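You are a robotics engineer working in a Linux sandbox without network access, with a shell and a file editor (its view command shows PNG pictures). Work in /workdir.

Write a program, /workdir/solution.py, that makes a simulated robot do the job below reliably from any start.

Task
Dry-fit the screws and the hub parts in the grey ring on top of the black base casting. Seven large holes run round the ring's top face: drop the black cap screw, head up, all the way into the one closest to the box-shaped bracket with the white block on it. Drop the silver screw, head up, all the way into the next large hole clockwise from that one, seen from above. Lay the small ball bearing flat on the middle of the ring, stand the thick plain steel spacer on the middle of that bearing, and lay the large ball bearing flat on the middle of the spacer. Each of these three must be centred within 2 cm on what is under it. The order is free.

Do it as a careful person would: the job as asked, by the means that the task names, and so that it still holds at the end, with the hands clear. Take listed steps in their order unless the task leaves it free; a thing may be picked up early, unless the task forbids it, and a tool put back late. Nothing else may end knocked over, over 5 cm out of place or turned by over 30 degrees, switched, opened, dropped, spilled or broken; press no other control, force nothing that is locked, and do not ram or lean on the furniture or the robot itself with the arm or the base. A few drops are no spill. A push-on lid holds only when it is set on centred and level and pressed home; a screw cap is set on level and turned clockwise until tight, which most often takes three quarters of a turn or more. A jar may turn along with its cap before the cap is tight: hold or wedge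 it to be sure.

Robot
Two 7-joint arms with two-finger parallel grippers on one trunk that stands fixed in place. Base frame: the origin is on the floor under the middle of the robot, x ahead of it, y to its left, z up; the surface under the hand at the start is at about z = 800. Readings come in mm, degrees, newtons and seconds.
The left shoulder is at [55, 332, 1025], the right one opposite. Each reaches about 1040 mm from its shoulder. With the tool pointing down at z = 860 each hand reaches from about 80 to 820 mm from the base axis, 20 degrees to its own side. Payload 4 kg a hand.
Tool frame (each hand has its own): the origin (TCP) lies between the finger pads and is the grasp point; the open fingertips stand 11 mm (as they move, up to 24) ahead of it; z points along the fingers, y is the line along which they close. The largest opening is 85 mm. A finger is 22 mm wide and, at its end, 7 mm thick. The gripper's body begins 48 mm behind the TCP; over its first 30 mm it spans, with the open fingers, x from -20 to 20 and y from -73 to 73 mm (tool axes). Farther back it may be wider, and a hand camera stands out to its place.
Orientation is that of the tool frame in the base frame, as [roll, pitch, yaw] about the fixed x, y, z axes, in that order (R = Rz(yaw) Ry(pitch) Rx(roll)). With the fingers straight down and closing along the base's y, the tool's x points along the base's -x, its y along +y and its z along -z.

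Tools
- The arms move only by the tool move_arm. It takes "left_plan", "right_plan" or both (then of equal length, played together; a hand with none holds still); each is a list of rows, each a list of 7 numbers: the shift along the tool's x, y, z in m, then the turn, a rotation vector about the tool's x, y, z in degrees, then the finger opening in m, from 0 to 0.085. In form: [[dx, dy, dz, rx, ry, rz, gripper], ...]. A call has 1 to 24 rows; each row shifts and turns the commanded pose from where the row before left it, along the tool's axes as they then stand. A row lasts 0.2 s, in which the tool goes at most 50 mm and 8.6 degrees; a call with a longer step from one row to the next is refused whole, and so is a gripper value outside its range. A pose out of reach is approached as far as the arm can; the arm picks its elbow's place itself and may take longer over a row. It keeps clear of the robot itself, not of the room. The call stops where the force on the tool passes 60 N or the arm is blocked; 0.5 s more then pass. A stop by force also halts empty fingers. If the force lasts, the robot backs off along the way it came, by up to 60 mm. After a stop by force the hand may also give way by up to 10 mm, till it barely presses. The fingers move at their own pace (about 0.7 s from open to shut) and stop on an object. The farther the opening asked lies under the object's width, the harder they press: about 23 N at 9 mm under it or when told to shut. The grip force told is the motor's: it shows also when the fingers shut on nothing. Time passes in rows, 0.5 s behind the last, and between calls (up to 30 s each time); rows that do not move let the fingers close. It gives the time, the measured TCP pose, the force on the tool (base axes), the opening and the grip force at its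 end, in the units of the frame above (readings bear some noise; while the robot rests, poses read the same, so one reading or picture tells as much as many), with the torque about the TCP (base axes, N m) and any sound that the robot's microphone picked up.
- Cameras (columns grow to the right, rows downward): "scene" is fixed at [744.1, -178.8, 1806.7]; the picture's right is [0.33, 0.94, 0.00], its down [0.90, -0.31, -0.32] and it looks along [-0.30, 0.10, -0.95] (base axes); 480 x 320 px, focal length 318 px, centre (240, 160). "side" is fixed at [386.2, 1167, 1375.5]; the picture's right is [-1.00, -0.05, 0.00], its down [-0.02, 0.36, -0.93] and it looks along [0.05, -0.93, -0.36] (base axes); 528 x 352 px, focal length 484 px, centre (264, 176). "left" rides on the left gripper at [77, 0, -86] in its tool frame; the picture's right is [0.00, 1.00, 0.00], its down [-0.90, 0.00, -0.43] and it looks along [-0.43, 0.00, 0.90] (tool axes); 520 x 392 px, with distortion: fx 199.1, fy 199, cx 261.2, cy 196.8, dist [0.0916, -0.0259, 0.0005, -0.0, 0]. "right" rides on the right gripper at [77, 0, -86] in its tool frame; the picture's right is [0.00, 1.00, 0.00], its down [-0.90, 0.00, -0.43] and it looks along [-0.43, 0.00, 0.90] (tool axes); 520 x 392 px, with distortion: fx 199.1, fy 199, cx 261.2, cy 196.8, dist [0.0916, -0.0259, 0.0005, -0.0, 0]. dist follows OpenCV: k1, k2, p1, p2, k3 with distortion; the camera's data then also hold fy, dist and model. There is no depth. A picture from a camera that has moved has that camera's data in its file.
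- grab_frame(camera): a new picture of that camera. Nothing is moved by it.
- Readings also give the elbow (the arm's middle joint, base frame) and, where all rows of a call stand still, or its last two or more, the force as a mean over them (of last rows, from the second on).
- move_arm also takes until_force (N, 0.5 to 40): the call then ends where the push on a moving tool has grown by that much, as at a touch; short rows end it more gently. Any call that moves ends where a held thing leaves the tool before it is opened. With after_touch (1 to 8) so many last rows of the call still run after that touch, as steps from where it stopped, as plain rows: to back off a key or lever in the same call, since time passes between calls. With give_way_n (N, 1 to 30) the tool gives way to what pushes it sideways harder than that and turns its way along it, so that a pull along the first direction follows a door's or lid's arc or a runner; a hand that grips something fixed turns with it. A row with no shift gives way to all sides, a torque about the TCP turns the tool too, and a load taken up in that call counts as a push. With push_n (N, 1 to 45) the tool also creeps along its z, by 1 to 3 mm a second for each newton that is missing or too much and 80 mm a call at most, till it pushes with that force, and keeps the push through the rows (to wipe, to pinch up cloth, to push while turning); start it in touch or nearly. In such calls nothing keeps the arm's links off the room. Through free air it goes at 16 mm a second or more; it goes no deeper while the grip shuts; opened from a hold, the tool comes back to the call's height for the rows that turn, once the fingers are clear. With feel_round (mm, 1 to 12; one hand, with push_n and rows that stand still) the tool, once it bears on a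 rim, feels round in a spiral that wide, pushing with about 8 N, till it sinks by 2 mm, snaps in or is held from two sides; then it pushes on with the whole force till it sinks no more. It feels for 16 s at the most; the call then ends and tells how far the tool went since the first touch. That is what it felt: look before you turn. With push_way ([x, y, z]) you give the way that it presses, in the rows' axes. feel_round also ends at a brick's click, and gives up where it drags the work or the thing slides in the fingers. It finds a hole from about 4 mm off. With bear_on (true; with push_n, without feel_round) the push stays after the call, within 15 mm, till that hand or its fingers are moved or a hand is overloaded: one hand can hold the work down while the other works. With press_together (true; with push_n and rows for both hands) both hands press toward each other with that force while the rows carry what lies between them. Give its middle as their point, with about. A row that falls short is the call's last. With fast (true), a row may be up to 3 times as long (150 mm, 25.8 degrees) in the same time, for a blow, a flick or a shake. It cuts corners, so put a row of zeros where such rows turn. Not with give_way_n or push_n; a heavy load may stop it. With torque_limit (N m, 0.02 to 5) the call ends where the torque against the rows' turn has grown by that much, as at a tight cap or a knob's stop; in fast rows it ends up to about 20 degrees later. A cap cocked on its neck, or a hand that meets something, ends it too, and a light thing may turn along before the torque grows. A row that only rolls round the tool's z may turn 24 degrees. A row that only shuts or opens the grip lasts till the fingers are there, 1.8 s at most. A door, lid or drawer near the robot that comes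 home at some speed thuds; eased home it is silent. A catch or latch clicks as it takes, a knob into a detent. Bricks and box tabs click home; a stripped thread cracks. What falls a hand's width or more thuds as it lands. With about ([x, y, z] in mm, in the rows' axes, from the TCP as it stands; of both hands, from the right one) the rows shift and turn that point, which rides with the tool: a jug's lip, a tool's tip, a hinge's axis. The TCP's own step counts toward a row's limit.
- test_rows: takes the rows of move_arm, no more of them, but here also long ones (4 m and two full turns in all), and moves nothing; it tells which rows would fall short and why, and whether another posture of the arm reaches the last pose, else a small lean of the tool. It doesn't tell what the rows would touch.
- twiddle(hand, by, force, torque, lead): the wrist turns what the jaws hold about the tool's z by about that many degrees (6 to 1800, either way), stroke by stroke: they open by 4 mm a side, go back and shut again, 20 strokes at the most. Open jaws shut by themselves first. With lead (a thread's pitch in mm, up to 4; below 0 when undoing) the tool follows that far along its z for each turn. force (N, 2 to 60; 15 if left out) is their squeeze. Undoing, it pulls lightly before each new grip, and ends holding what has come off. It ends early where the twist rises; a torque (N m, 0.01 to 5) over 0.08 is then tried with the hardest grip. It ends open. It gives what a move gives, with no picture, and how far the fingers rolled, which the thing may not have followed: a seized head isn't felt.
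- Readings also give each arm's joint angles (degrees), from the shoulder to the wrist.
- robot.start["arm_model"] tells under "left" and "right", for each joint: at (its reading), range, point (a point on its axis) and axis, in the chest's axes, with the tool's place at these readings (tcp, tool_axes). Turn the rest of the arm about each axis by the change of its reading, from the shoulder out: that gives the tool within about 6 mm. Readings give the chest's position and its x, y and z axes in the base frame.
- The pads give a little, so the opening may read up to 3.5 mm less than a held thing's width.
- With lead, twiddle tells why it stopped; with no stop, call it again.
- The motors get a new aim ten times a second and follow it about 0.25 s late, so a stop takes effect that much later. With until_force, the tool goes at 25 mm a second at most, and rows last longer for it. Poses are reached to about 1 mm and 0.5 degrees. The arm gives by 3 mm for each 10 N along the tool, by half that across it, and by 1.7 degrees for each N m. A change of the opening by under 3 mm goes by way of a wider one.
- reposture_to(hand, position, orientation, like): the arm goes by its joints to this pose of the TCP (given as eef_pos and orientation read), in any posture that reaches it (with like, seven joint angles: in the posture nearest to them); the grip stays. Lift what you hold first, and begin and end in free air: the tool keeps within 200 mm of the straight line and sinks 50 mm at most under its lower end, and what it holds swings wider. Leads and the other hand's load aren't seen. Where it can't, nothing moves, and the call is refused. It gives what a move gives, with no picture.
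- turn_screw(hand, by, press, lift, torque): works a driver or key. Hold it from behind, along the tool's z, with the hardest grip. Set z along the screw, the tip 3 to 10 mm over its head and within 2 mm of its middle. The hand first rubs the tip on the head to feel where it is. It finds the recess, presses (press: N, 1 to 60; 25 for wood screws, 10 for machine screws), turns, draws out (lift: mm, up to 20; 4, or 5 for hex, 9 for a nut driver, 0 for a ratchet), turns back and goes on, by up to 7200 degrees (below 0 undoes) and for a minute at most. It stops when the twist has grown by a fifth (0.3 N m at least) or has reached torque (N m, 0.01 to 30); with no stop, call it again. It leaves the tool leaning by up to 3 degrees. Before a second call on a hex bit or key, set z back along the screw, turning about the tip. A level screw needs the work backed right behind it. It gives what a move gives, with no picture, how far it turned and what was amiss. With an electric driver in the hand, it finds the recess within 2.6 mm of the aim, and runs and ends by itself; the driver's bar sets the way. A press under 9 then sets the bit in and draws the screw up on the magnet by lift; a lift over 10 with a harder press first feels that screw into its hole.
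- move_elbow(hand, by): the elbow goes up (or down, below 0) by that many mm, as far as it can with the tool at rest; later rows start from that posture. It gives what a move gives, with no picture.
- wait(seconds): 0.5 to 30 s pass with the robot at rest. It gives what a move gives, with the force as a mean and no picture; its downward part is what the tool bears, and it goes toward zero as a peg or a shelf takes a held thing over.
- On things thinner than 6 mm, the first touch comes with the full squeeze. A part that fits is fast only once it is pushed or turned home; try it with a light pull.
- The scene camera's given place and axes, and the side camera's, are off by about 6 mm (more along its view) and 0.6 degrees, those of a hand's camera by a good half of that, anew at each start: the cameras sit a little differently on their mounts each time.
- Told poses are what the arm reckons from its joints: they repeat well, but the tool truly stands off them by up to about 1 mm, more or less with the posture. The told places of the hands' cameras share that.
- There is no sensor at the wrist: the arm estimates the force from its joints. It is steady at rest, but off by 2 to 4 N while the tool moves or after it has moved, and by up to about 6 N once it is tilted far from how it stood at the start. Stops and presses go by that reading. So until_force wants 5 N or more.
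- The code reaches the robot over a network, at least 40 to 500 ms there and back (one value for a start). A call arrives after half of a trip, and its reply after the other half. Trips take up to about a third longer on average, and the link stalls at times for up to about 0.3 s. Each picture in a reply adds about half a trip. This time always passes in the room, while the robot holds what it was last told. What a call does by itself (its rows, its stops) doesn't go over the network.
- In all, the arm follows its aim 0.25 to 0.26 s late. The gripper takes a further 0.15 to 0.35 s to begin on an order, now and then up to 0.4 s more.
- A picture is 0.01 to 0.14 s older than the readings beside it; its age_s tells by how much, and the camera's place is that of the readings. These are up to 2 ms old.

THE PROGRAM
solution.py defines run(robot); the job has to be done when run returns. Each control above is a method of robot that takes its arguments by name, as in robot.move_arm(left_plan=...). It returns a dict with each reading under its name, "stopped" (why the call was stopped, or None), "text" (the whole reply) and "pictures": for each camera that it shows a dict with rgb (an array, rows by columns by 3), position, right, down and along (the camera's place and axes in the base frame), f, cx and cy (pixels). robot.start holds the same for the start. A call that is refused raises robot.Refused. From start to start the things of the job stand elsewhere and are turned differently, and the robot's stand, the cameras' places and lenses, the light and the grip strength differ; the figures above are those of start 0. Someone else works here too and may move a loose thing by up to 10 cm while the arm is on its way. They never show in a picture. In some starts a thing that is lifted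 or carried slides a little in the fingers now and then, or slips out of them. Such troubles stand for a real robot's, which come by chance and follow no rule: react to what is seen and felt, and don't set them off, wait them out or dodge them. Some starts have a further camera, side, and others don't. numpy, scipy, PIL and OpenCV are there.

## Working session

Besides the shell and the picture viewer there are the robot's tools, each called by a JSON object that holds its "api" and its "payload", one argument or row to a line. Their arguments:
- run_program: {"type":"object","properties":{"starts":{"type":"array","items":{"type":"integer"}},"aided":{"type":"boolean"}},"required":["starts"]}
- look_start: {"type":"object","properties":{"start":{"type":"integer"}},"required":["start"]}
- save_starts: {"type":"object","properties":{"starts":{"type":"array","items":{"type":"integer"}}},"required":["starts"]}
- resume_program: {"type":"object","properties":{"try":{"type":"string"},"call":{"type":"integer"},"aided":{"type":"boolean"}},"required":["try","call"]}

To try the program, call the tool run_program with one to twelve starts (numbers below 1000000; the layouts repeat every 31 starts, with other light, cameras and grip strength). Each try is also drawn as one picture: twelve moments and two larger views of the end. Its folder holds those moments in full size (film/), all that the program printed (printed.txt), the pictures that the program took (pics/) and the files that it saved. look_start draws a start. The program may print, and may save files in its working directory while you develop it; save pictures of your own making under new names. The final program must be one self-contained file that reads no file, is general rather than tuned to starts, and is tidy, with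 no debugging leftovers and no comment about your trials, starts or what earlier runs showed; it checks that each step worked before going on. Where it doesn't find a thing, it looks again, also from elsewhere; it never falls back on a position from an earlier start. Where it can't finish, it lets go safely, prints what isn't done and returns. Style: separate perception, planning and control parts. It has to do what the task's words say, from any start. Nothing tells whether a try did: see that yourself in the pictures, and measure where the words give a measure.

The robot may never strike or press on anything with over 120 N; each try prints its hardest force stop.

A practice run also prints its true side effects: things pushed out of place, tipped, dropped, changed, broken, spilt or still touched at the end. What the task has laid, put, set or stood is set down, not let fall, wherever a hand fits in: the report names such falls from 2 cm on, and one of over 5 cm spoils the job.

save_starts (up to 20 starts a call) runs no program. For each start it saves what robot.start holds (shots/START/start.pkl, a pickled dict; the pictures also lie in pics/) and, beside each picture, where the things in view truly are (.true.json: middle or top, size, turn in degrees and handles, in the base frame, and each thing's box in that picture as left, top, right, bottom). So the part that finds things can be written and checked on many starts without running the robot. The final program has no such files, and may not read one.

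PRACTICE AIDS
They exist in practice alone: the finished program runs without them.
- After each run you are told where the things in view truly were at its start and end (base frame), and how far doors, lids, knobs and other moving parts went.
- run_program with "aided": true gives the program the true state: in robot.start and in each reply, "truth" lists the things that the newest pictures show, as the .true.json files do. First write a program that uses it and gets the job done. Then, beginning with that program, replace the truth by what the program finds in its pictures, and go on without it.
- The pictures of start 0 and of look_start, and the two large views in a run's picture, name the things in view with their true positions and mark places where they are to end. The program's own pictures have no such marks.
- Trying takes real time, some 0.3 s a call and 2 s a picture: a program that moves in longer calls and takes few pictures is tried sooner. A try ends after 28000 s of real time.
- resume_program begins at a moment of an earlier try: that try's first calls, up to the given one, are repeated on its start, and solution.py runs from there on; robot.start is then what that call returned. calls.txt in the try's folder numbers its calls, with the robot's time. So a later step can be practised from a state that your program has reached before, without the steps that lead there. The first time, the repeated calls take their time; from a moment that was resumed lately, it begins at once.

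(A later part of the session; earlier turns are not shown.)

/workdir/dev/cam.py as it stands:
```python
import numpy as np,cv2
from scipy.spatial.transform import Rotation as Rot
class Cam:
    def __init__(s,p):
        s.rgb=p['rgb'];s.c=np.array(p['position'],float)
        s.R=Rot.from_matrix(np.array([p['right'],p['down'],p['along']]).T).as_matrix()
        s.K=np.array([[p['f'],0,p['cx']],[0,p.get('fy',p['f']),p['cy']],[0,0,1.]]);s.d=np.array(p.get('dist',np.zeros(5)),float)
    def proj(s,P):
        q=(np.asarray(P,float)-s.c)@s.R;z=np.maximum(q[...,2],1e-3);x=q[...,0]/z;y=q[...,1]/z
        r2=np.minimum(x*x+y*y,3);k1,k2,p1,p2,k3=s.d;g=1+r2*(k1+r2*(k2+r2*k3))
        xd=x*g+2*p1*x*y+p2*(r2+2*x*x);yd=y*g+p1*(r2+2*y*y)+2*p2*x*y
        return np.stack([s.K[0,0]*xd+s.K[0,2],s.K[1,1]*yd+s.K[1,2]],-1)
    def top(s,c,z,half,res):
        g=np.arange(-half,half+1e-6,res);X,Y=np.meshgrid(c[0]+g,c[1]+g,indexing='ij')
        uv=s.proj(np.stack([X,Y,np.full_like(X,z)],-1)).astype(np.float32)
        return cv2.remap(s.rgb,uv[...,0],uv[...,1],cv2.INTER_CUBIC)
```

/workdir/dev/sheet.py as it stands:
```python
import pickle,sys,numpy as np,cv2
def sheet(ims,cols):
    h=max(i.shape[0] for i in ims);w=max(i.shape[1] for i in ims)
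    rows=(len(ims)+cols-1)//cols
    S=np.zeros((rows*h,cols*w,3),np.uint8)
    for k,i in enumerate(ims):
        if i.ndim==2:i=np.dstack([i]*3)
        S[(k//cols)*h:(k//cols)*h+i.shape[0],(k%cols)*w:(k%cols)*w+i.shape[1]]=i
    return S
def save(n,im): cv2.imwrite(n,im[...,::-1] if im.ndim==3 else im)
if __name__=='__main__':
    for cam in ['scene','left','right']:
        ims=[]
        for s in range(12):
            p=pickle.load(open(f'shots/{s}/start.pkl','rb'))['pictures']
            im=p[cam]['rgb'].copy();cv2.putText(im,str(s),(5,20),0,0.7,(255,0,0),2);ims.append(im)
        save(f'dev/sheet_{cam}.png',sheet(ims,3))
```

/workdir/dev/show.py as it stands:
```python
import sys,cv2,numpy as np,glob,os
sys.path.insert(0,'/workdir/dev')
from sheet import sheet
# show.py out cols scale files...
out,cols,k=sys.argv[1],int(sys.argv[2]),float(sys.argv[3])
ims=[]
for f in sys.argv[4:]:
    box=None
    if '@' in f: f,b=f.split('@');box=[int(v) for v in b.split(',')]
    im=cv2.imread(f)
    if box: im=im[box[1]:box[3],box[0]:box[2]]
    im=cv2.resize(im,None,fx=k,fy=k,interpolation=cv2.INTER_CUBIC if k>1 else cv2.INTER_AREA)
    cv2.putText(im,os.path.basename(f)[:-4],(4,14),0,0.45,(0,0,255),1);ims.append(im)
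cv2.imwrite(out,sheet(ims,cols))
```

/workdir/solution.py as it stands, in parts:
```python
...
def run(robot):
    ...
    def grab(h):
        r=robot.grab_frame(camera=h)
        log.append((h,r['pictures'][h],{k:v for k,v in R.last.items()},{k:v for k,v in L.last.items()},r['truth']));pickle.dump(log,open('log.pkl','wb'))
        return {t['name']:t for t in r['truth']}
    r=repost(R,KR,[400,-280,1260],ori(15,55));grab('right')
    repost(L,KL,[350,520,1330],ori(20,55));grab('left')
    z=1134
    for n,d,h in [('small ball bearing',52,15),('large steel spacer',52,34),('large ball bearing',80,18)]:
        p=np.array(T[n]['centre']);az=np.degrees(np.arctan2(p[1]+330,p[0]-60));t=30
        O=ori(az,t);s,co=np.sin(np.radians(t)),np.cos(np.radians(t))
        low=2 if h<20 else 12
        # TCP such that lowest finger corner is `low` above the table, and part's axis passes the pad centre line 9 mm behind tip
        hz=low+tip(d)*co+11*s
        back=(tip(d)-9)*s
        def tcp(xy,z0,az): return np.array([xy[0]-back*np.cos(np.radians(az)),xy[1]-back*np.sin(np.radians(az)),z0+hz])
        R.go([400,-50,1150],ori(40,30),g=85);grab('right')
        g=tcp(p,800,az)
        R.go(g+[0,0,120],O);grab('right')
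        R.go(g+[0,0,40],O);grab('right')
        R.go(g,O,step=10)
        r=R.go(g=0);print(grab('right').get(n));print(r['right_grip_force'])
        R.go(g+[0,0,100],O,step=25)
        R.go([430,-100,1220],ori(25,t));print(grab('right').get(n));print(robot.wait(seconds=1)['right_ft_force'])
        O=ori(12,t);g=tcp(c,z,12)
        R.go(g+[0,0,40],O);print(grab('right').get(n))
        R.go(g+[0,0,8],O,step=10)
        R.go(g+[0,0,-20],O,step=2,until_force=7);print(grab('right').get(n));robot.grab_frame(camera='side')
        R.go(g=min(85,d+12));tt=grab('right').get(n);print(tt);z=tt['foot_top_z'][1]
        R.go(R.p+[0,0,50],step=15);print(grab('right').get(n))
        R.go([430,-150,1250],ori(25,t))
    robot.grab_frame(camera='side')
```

View /workdir/runs/005_start3/film.png

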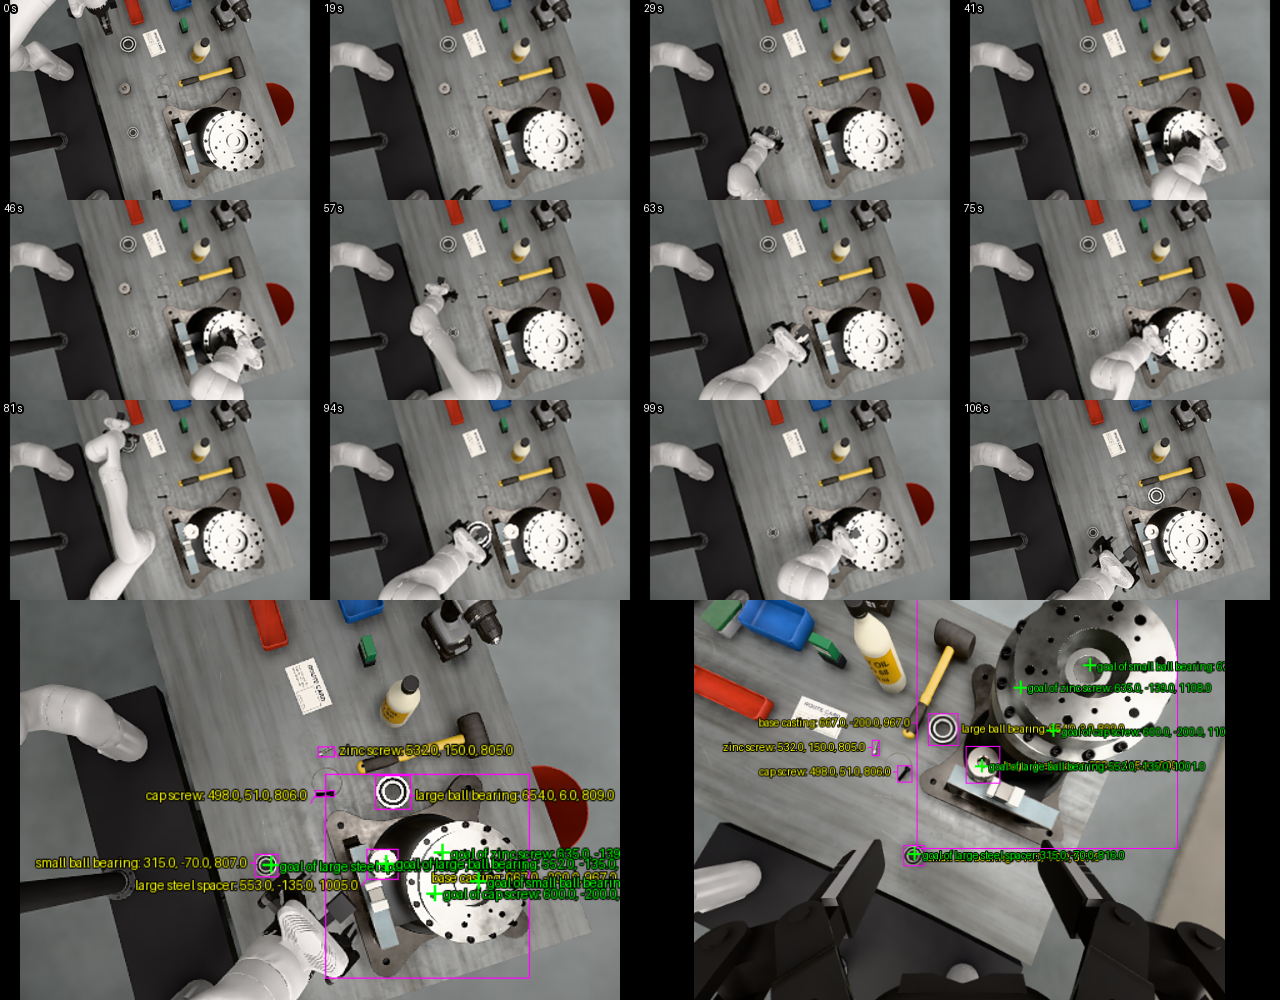

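```bash
cd /workdir; python3 - <<'E'
s=open('solution.py').read()
s=s.replace("p[0]-60));t=30\n","p[0]-60));t=30\n        if n.startswith('small'): az+=70\n")
s=s.replace("print(r['right_grip_force'])","print(r['right_grip_force'])\n        if r['right_width']<30: return")
s=s.replace("z=tt['foot_top_z'][1]\n","z=tt['foot_top_z'][1]\n        if z<1120: return\n")
open('solution.py','w').write(s)
E
```

```text
(no output)
```

{"api": "run_program", "payload": {
  "starts": [3],
  "aided": true
}}

```text
start 3: the program ran to its end; ended at 57 s after 37 calls; force stops 0; side effects: none; picture: runs/006_start3/film.png
truly, at the start (base frame, mm): cap screw middle [498.0, 51.0, 806.0], turned -90.0 degrees; front ring hole top [600.0, -200.0, 1108.0], turned -90.0 degrees; zinc screw middle [532.0, 150.0, 805.0], turned -90.0 degrees; front left ring hole top [635.0, -139.0, 1108.0], turned -90.0 degrees; small ball bearing middle [315.0, -70.0, 807.0], turned 43.0 degrees; gear ring face top [670.0, -200.0, 1134.0], turned -90.0 degrees; large steel spacer middle [338.0, 140.0, 817.0], turned 113.0 degrees; large ball bearing middle [415.0, 347.0, 809.0], turned -148.0 degrees; route card middle [540.0, 320.0, 801.0], turned -86.0 degrees; base casting middle [667.0, -200.0, 967.0], turned -90.0 degrees; oil bottle cap middle [720.0, 190.0, 1003.0], turned -90.0 degrees; pin tray middle [493.0, 550.0, 812.0], turned -90.0 degrees; pre-inked stamp middle [700.0, 350.0, 834.0], turned -90.0 degrees; oil bottle middle [720.0, 190.0, 904.0], turned -90.0 degrees
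truly, at the end (base frame, mm): cap screw middle [498.0, 51.0, 806.0], turned -90.0 degrees; front ring hole top [600.0, -200.0, 1108.0], turned -90.0 degrees; zinc screw middle [532.0, 150.0, 805.0], turned -90.0 degrees; front left ring hole top [635.0, -139.0, 1108.0], turned -90.0 degrees; small ball bearing middle [671.0, -200.0, 1131.0], turned -60.0 degrees; gear ring face top [670.0, -200.0, 1134.0], turned -90.0 degrees; large steel spacer middle [391.0, 156.0, 817.0], turned 103.0 degrees; large ball bearing middle [415.0, 347.0, 809.0], turned -148.0 degrees; route card middle [540.0, 320.0, 801.0], turned -86.0 degrees; oil bottle middle [720.0, 190.0, 904.0], turned -90.0 degrees; pre-inked stamp middle [700.0, 350.0, 834.0], turned -90.0 degrees; oil bottle cap middle [720.0, 190.0, 1003.0], turned -90.0 degrees; pin tray middle [493.0, 550.0, 812.0], turned -90.0 degrees
52.0, 49.0, 15.0], 'yaw': -60.0, 'tilt': 0, 'foot_top_z': [1172.0, 1188.0]}
right go [ 664.3 -201.2 1167.5] -> [ 663.7 -201.4 1167.4] err 0.6 0.2 None [-2.2, -1.8, -1.0] 49.0 [-14.3, 26.8, -47.3, 65.0, 28.1, 66.9, -17.1] [] 39.4
right go [ 664.3 -201.2 1139.5] -> [ 663.9 -201.4 1149.2] err 9.7 0.4 stopped in row 13 (right hand): the force on the tool changed by as much as was asked; the commanded pose now lies on the row's line, as far along as the tool got [-3.2, -1.3, 1.2] 49.0 [-15.2, 26.8, -47.0, 68.6, 27.9, 63.3, -17.3] [] 42.7
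d in row 13 (right hand): the force on the tool changed by as much as was asked; the commanded pose now lies on the row's line, as far along as the tool got []
{'name': 'small ball bearing', 'centre': [671.0, -200.0, 1132.0], 'size': [52.0, 49.0, 15.0], 'yaw': -60.0, 'tilt': 0, 'foot_top_z': [1124.0, 1139.0]}
right go [ 663.9 -201.4 1149.2] -> [ 664.  -201.4 1149.3] err 0.1 0.0 None [-2.4, -1.5, 0.7] 63.8 [-15.2, 26.8, -47.0, 68.6, 27.9, 63.3, -17.3] [] 44.4
{'name': 'small ball bearing', 'centre': [671.0, -200.0, 1131.0], 'size': [52.0, 49.0, 15.0], 'yaw': -60.0, 'tilt': 0, 'foot_top_z': [1124.0, 1139.0]}
right go [ 664.  -201.4 1199.3] -> [ 663.4 -200.7 1199. ] err 1.0 0.1 None [-1.2, -1.3, -0.5] 63.8 [-12.6, 26.9, -46.6, 58.7, 27.1, 72.3, -14.8] [] 46.0
{'name': 'small ball bearing', 'centre': [671.0, -200.0, 1131.0], 'size': [52.0, 49.0, 15.0], 'yaw': -60.0, 'tilt': 0, 'foot_top_z': [1124.0, 1139.0]}
right go [ 430. -150. 1250.] -> [ 430.8 -149.5 1250. ] err 0.9 0.5 None [-2.2, -1.1, -1.4] 63.8 [-37.3, -10.1, -48.4, 81.9, -14.1, 74.9, 12.0] [] 48.0
right go [ 400.  -50. 1150.] -> [ 399.   -51.2 1150.6] err 1.7 0.3 None [-2.1, -2.1, -0.5] 85.1 [-30.6, -5.9, -61.1, 97.1, -11.2, 56.6, 12.0] [] 49.4
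right go [335.  134.9 955.5] -> [335.4 135.  954.9] err 0.7 0.2 None [-2.1, -1.2, -0.1] 85.1 [26.2, 26.6, -45.4, 108.3, 46.8, 28.6, -41.0] [] 52.1
right go [335.  134.9 875.5] -> [334.9 135.4 875.8] err 0.6 0.2 None [-2.4, -1.3, -0.5] 85.1 [40.4, 31.0, -25.9, 114.6, 64.5, 14.2, -60.2] [] 53.4
right go [335.  134.9 835.5] -> [336.2 134.2 838.9] err 3.7 0.6 None [-2.0, -2.3, 5.2] 85.5 [62.1, 32.7, 3.6, 117.4, 77.3, -1.2, -78.0] [] 55.3
 []
right go [336.2 134.2 838.9] -> [335.5 133.4 835. ] err 4.0 0.6 None [-2.2, -1.5, -0.3] 0.0 [60.5, 33.2, 1.6, 117.2, 77.4, -0.6, -78.0] [] 57.2
 []
{'name': 'large steel spacer', 'centre': [391.0, 156.0, 817.0], 'size': [58.0, 58.0, 34.0], 'yaw': 103.0, 'tilt': 0, 'foot_top_z': [800.0, 834.0]}
19.9
```

```bash
cd /workdir; python3 - <<'E'
import pickle
log=pickle.load(open('runs/006_start3/log.pkl','rb'))
for h,p,rl,ll,tr in log[-5:]:
    print(rl['time'],rl['right_eef_pos'],[t['centre'] for t in tr if 'spacer' in t['name']])
print(log[-1][2]['text'])
E
tail -8 runs/006_start3/calls.txt | cut -c1-300; cd runs/006_start3/pics; ls *.png | tr '\n' ' '; python3 ../../../dev/show.py ../../../dev/z.png 3 1 $(ls *.png | tail -n +5 | sed -n '1,5p;8,11p;12,14p')
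```

```text
46.0 [663.4, -200.7, 1199.0] [[338.0, 140.0, 817.0]]
49.4 [399.0, -51.2, 1150.6] [[338.0, 140.0, 817.0]]
52.1 [335.4, 135.0, 954.9] [[338.0, 140.0, 817.0]]
53.4 [334.9, 135.4, 875.8] [[396.0, 142.0, 817.0]]
57.2 [335.5, 133.4, 835.0] [[391.0, 156.0, 817.0]]
time: 57.2
left_eef_pos: [349.8, 520.1, 1329.5]
left_orientation: [-179.9, -54.8, 20.0]
left_ft_force: [-1.3, 2.0, 1.0]
left_mean force: [-1.26, 1.9, 1.31]
left_moment: [-0.12, 0.15, -0.32]
left_width: 85.1
left_grip_force: 0.1
left_joint angles: [-60.8, -25.6, 1.0, 96.4, -35.7, 67.3, 43.0]
left_elbow: [-33.0, 173.9, 1404.0]
right_eef_pos: [335.5, 133.4, 835.0]
right_orientation: [179.9, -29.8, 58.9]
right_ft_force: [-2.2, -1.5, -0.3]
right_mean force: [-2.02, -1.99, 2.73]
right_moment: [-0.07, -0.45, -0.21]
right_width: 0.0
right_grip_force: 19.9
right_joint angles: [60.5, 33.2, 1.6, 117.2, 77.4, -0.6, -78.0]
right_elbow: [178.0, -131.9, 1376.9]
right joints allow a turn about the tool's z of: [350.0, -260.0]
chest position: [-0.1, 0.0, 1024.8]
chest axes: [[1.0, 0.0, 0.0], [0.0, 1.0, 0.0], [0.0, 0.0, 1.0]]
30 49.6 s grab_frame
31 52.1 s move_arm
32 52.3 s grab_frame
33 53.4 s move_arm
34 53.5 s grab_frame
35 55.3 s move_arm
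36 57.2 s move_arm
37 57.3 s grab_frame
000_left.png 000_right.png 000_scene.png 000_side.png 003_right.png 006_left.png 008_right.png 011_right.png 013_right.png 017_right.png 020_right.png 024_right.png 028_right.png 029_side.png 031_right.png 033_right.png 037_right.png 039_right.png 042_right.png 045_right.png 
```

View /workdir/dev/z.png

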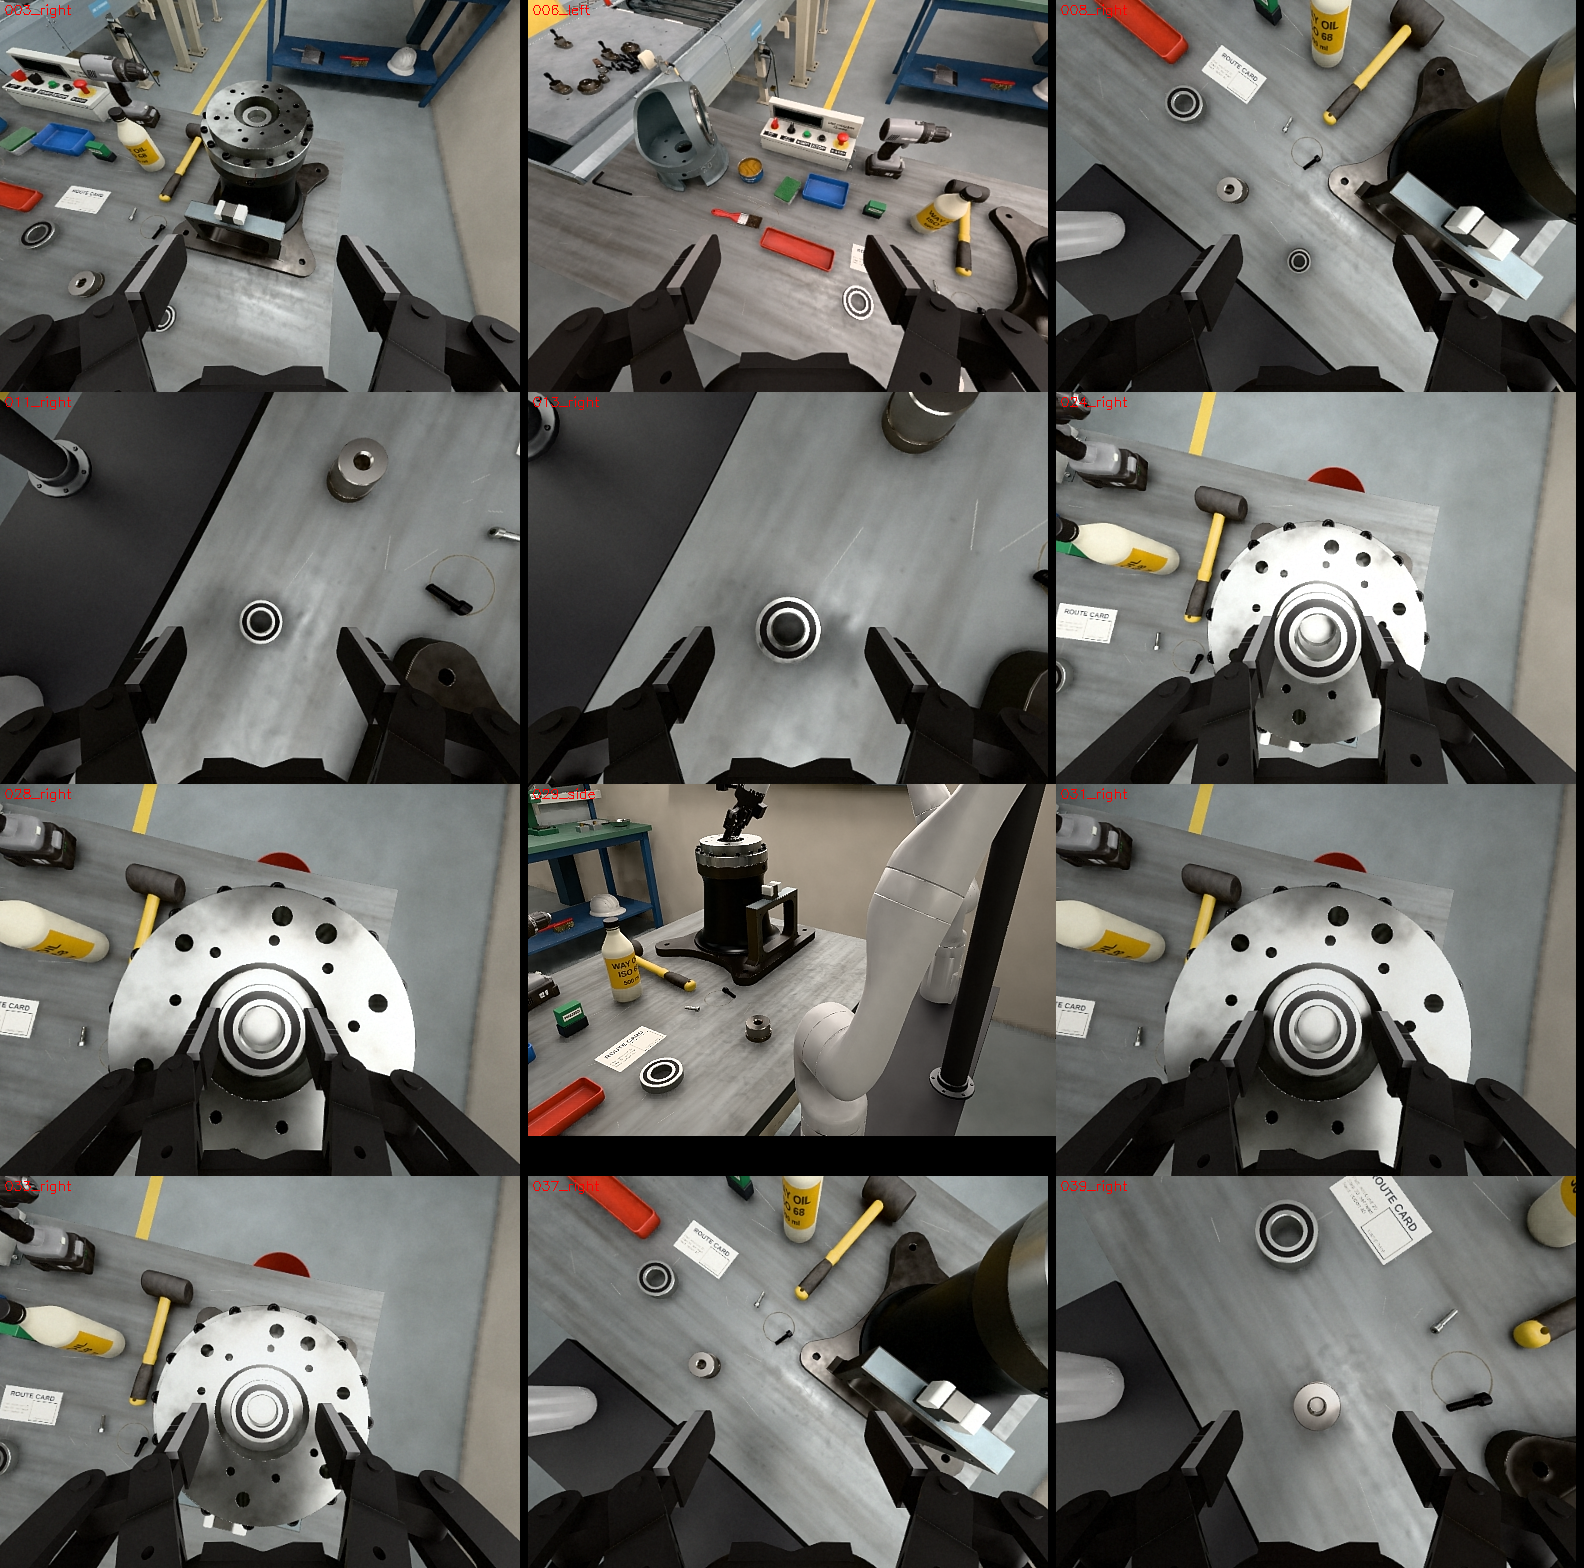

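```bash
cd /workdir; python3 - <<'E'
import sys,pickle,json;sys.path.insert(0,'dev')
from cam import *;from sheet import *
ims=[]
def grid(im,half,res):
    im=im.copy()
    for v in range(-200,201,50):
        k=int((v+half)/res);cv2.line(im,(k,0),(k,im.shape[0]),(255,0,0),1) if v%100==0 else None;cv2.line(im,(0,k),(im.shape[0],k),(255,0,0),1) if v%100==0 else None
    return im
for z in [822,1003,1030]:
    acc=[]
    for s in [1,3,4,6,8,9,12,14,15,17,18,22]:
        st=pickle.load(open(f'shots/{s}/start.pkl','rb'));T={t['name']:t for t in json.load(open(f'shots/{s}/pics/000_scene.true.json'))['things']}
        acc.append(Cam(st['pictures']['scene']).top(T['gear ring face']['top'],z,250,1))
    ims.append(grid(np.median(acc,0).astype(np.uint8),250,1))
save('dev/z.png',sheet(ims,3))
E
```

```text
(no output)
```

View /workdir/dev/z.png

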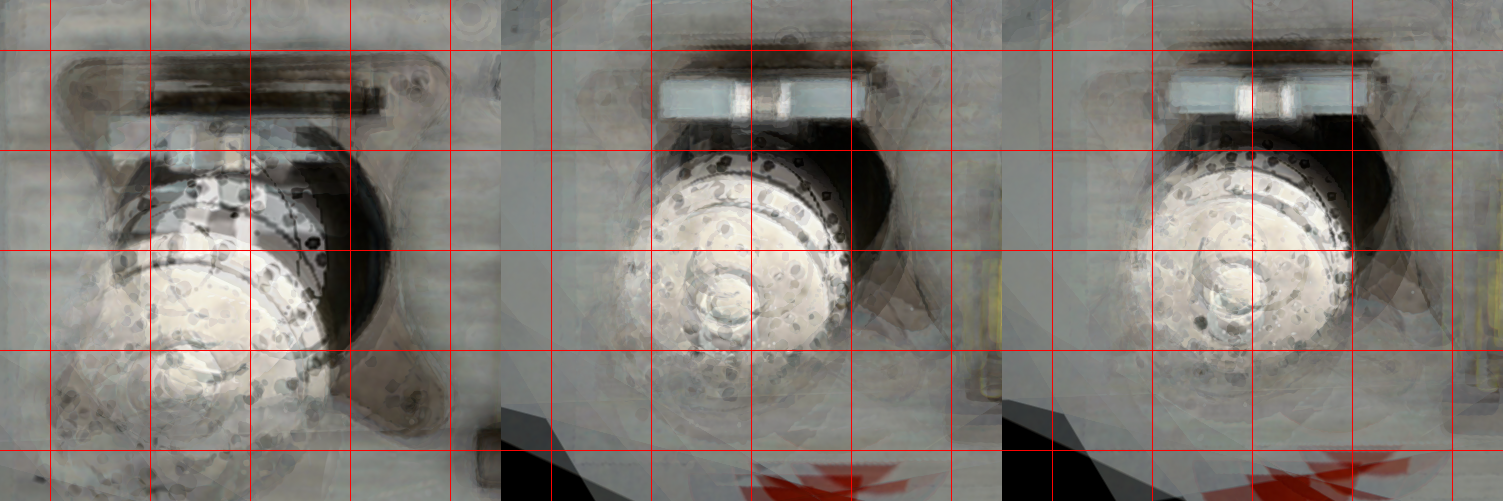

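```bash
cd /workdir; python3 - <<'E'
import sys,pickle,json;sys.path.insert(0,'dev')
from cam import *;from sheet import *
a=np.radians(25.5)
def toolcam(p):
    C=Cam(p);C.c=np.array([77,0,-86.]);C.R=np.array([[0,1,0],[-np.cos(a),0,-np.sin(a)],[-np.sin(a),0,np.cos(a)]]).T;return C
def rect(p):
    C=toolcam(p);Z,Y=np.meshgrid(np.arange(35,-40,-0.2),np.arange(-65,65,0.2),indexing='ij')
    uv=C.proj(np.stack([np.full_like(Y,11),Y,Z],-1)).astype(np.float32)
    im=cv2.remap(C.rgb,uv[...,0],uv[...,1],cv2.INTER_CUBIC);im=(255*(im/255.)**0.6).astype(np.uint8)
    im[175,::4]=[255,0,0];im[::4,325]=[255,0,0];return im
log=pickle.load(open('runs/004_start3/log.pkl','rb'))
ims=[rect(log[i][1]) for i in [0,3,11,12,26,17]]
for s in range(6): ims.append(rect(pickle.load(open(f'shots/{s}/start.pkl','rb'))['pictures']['right']))
save('dev/z.png',sheet(ims,3))
E
```

```text
(no output)
```

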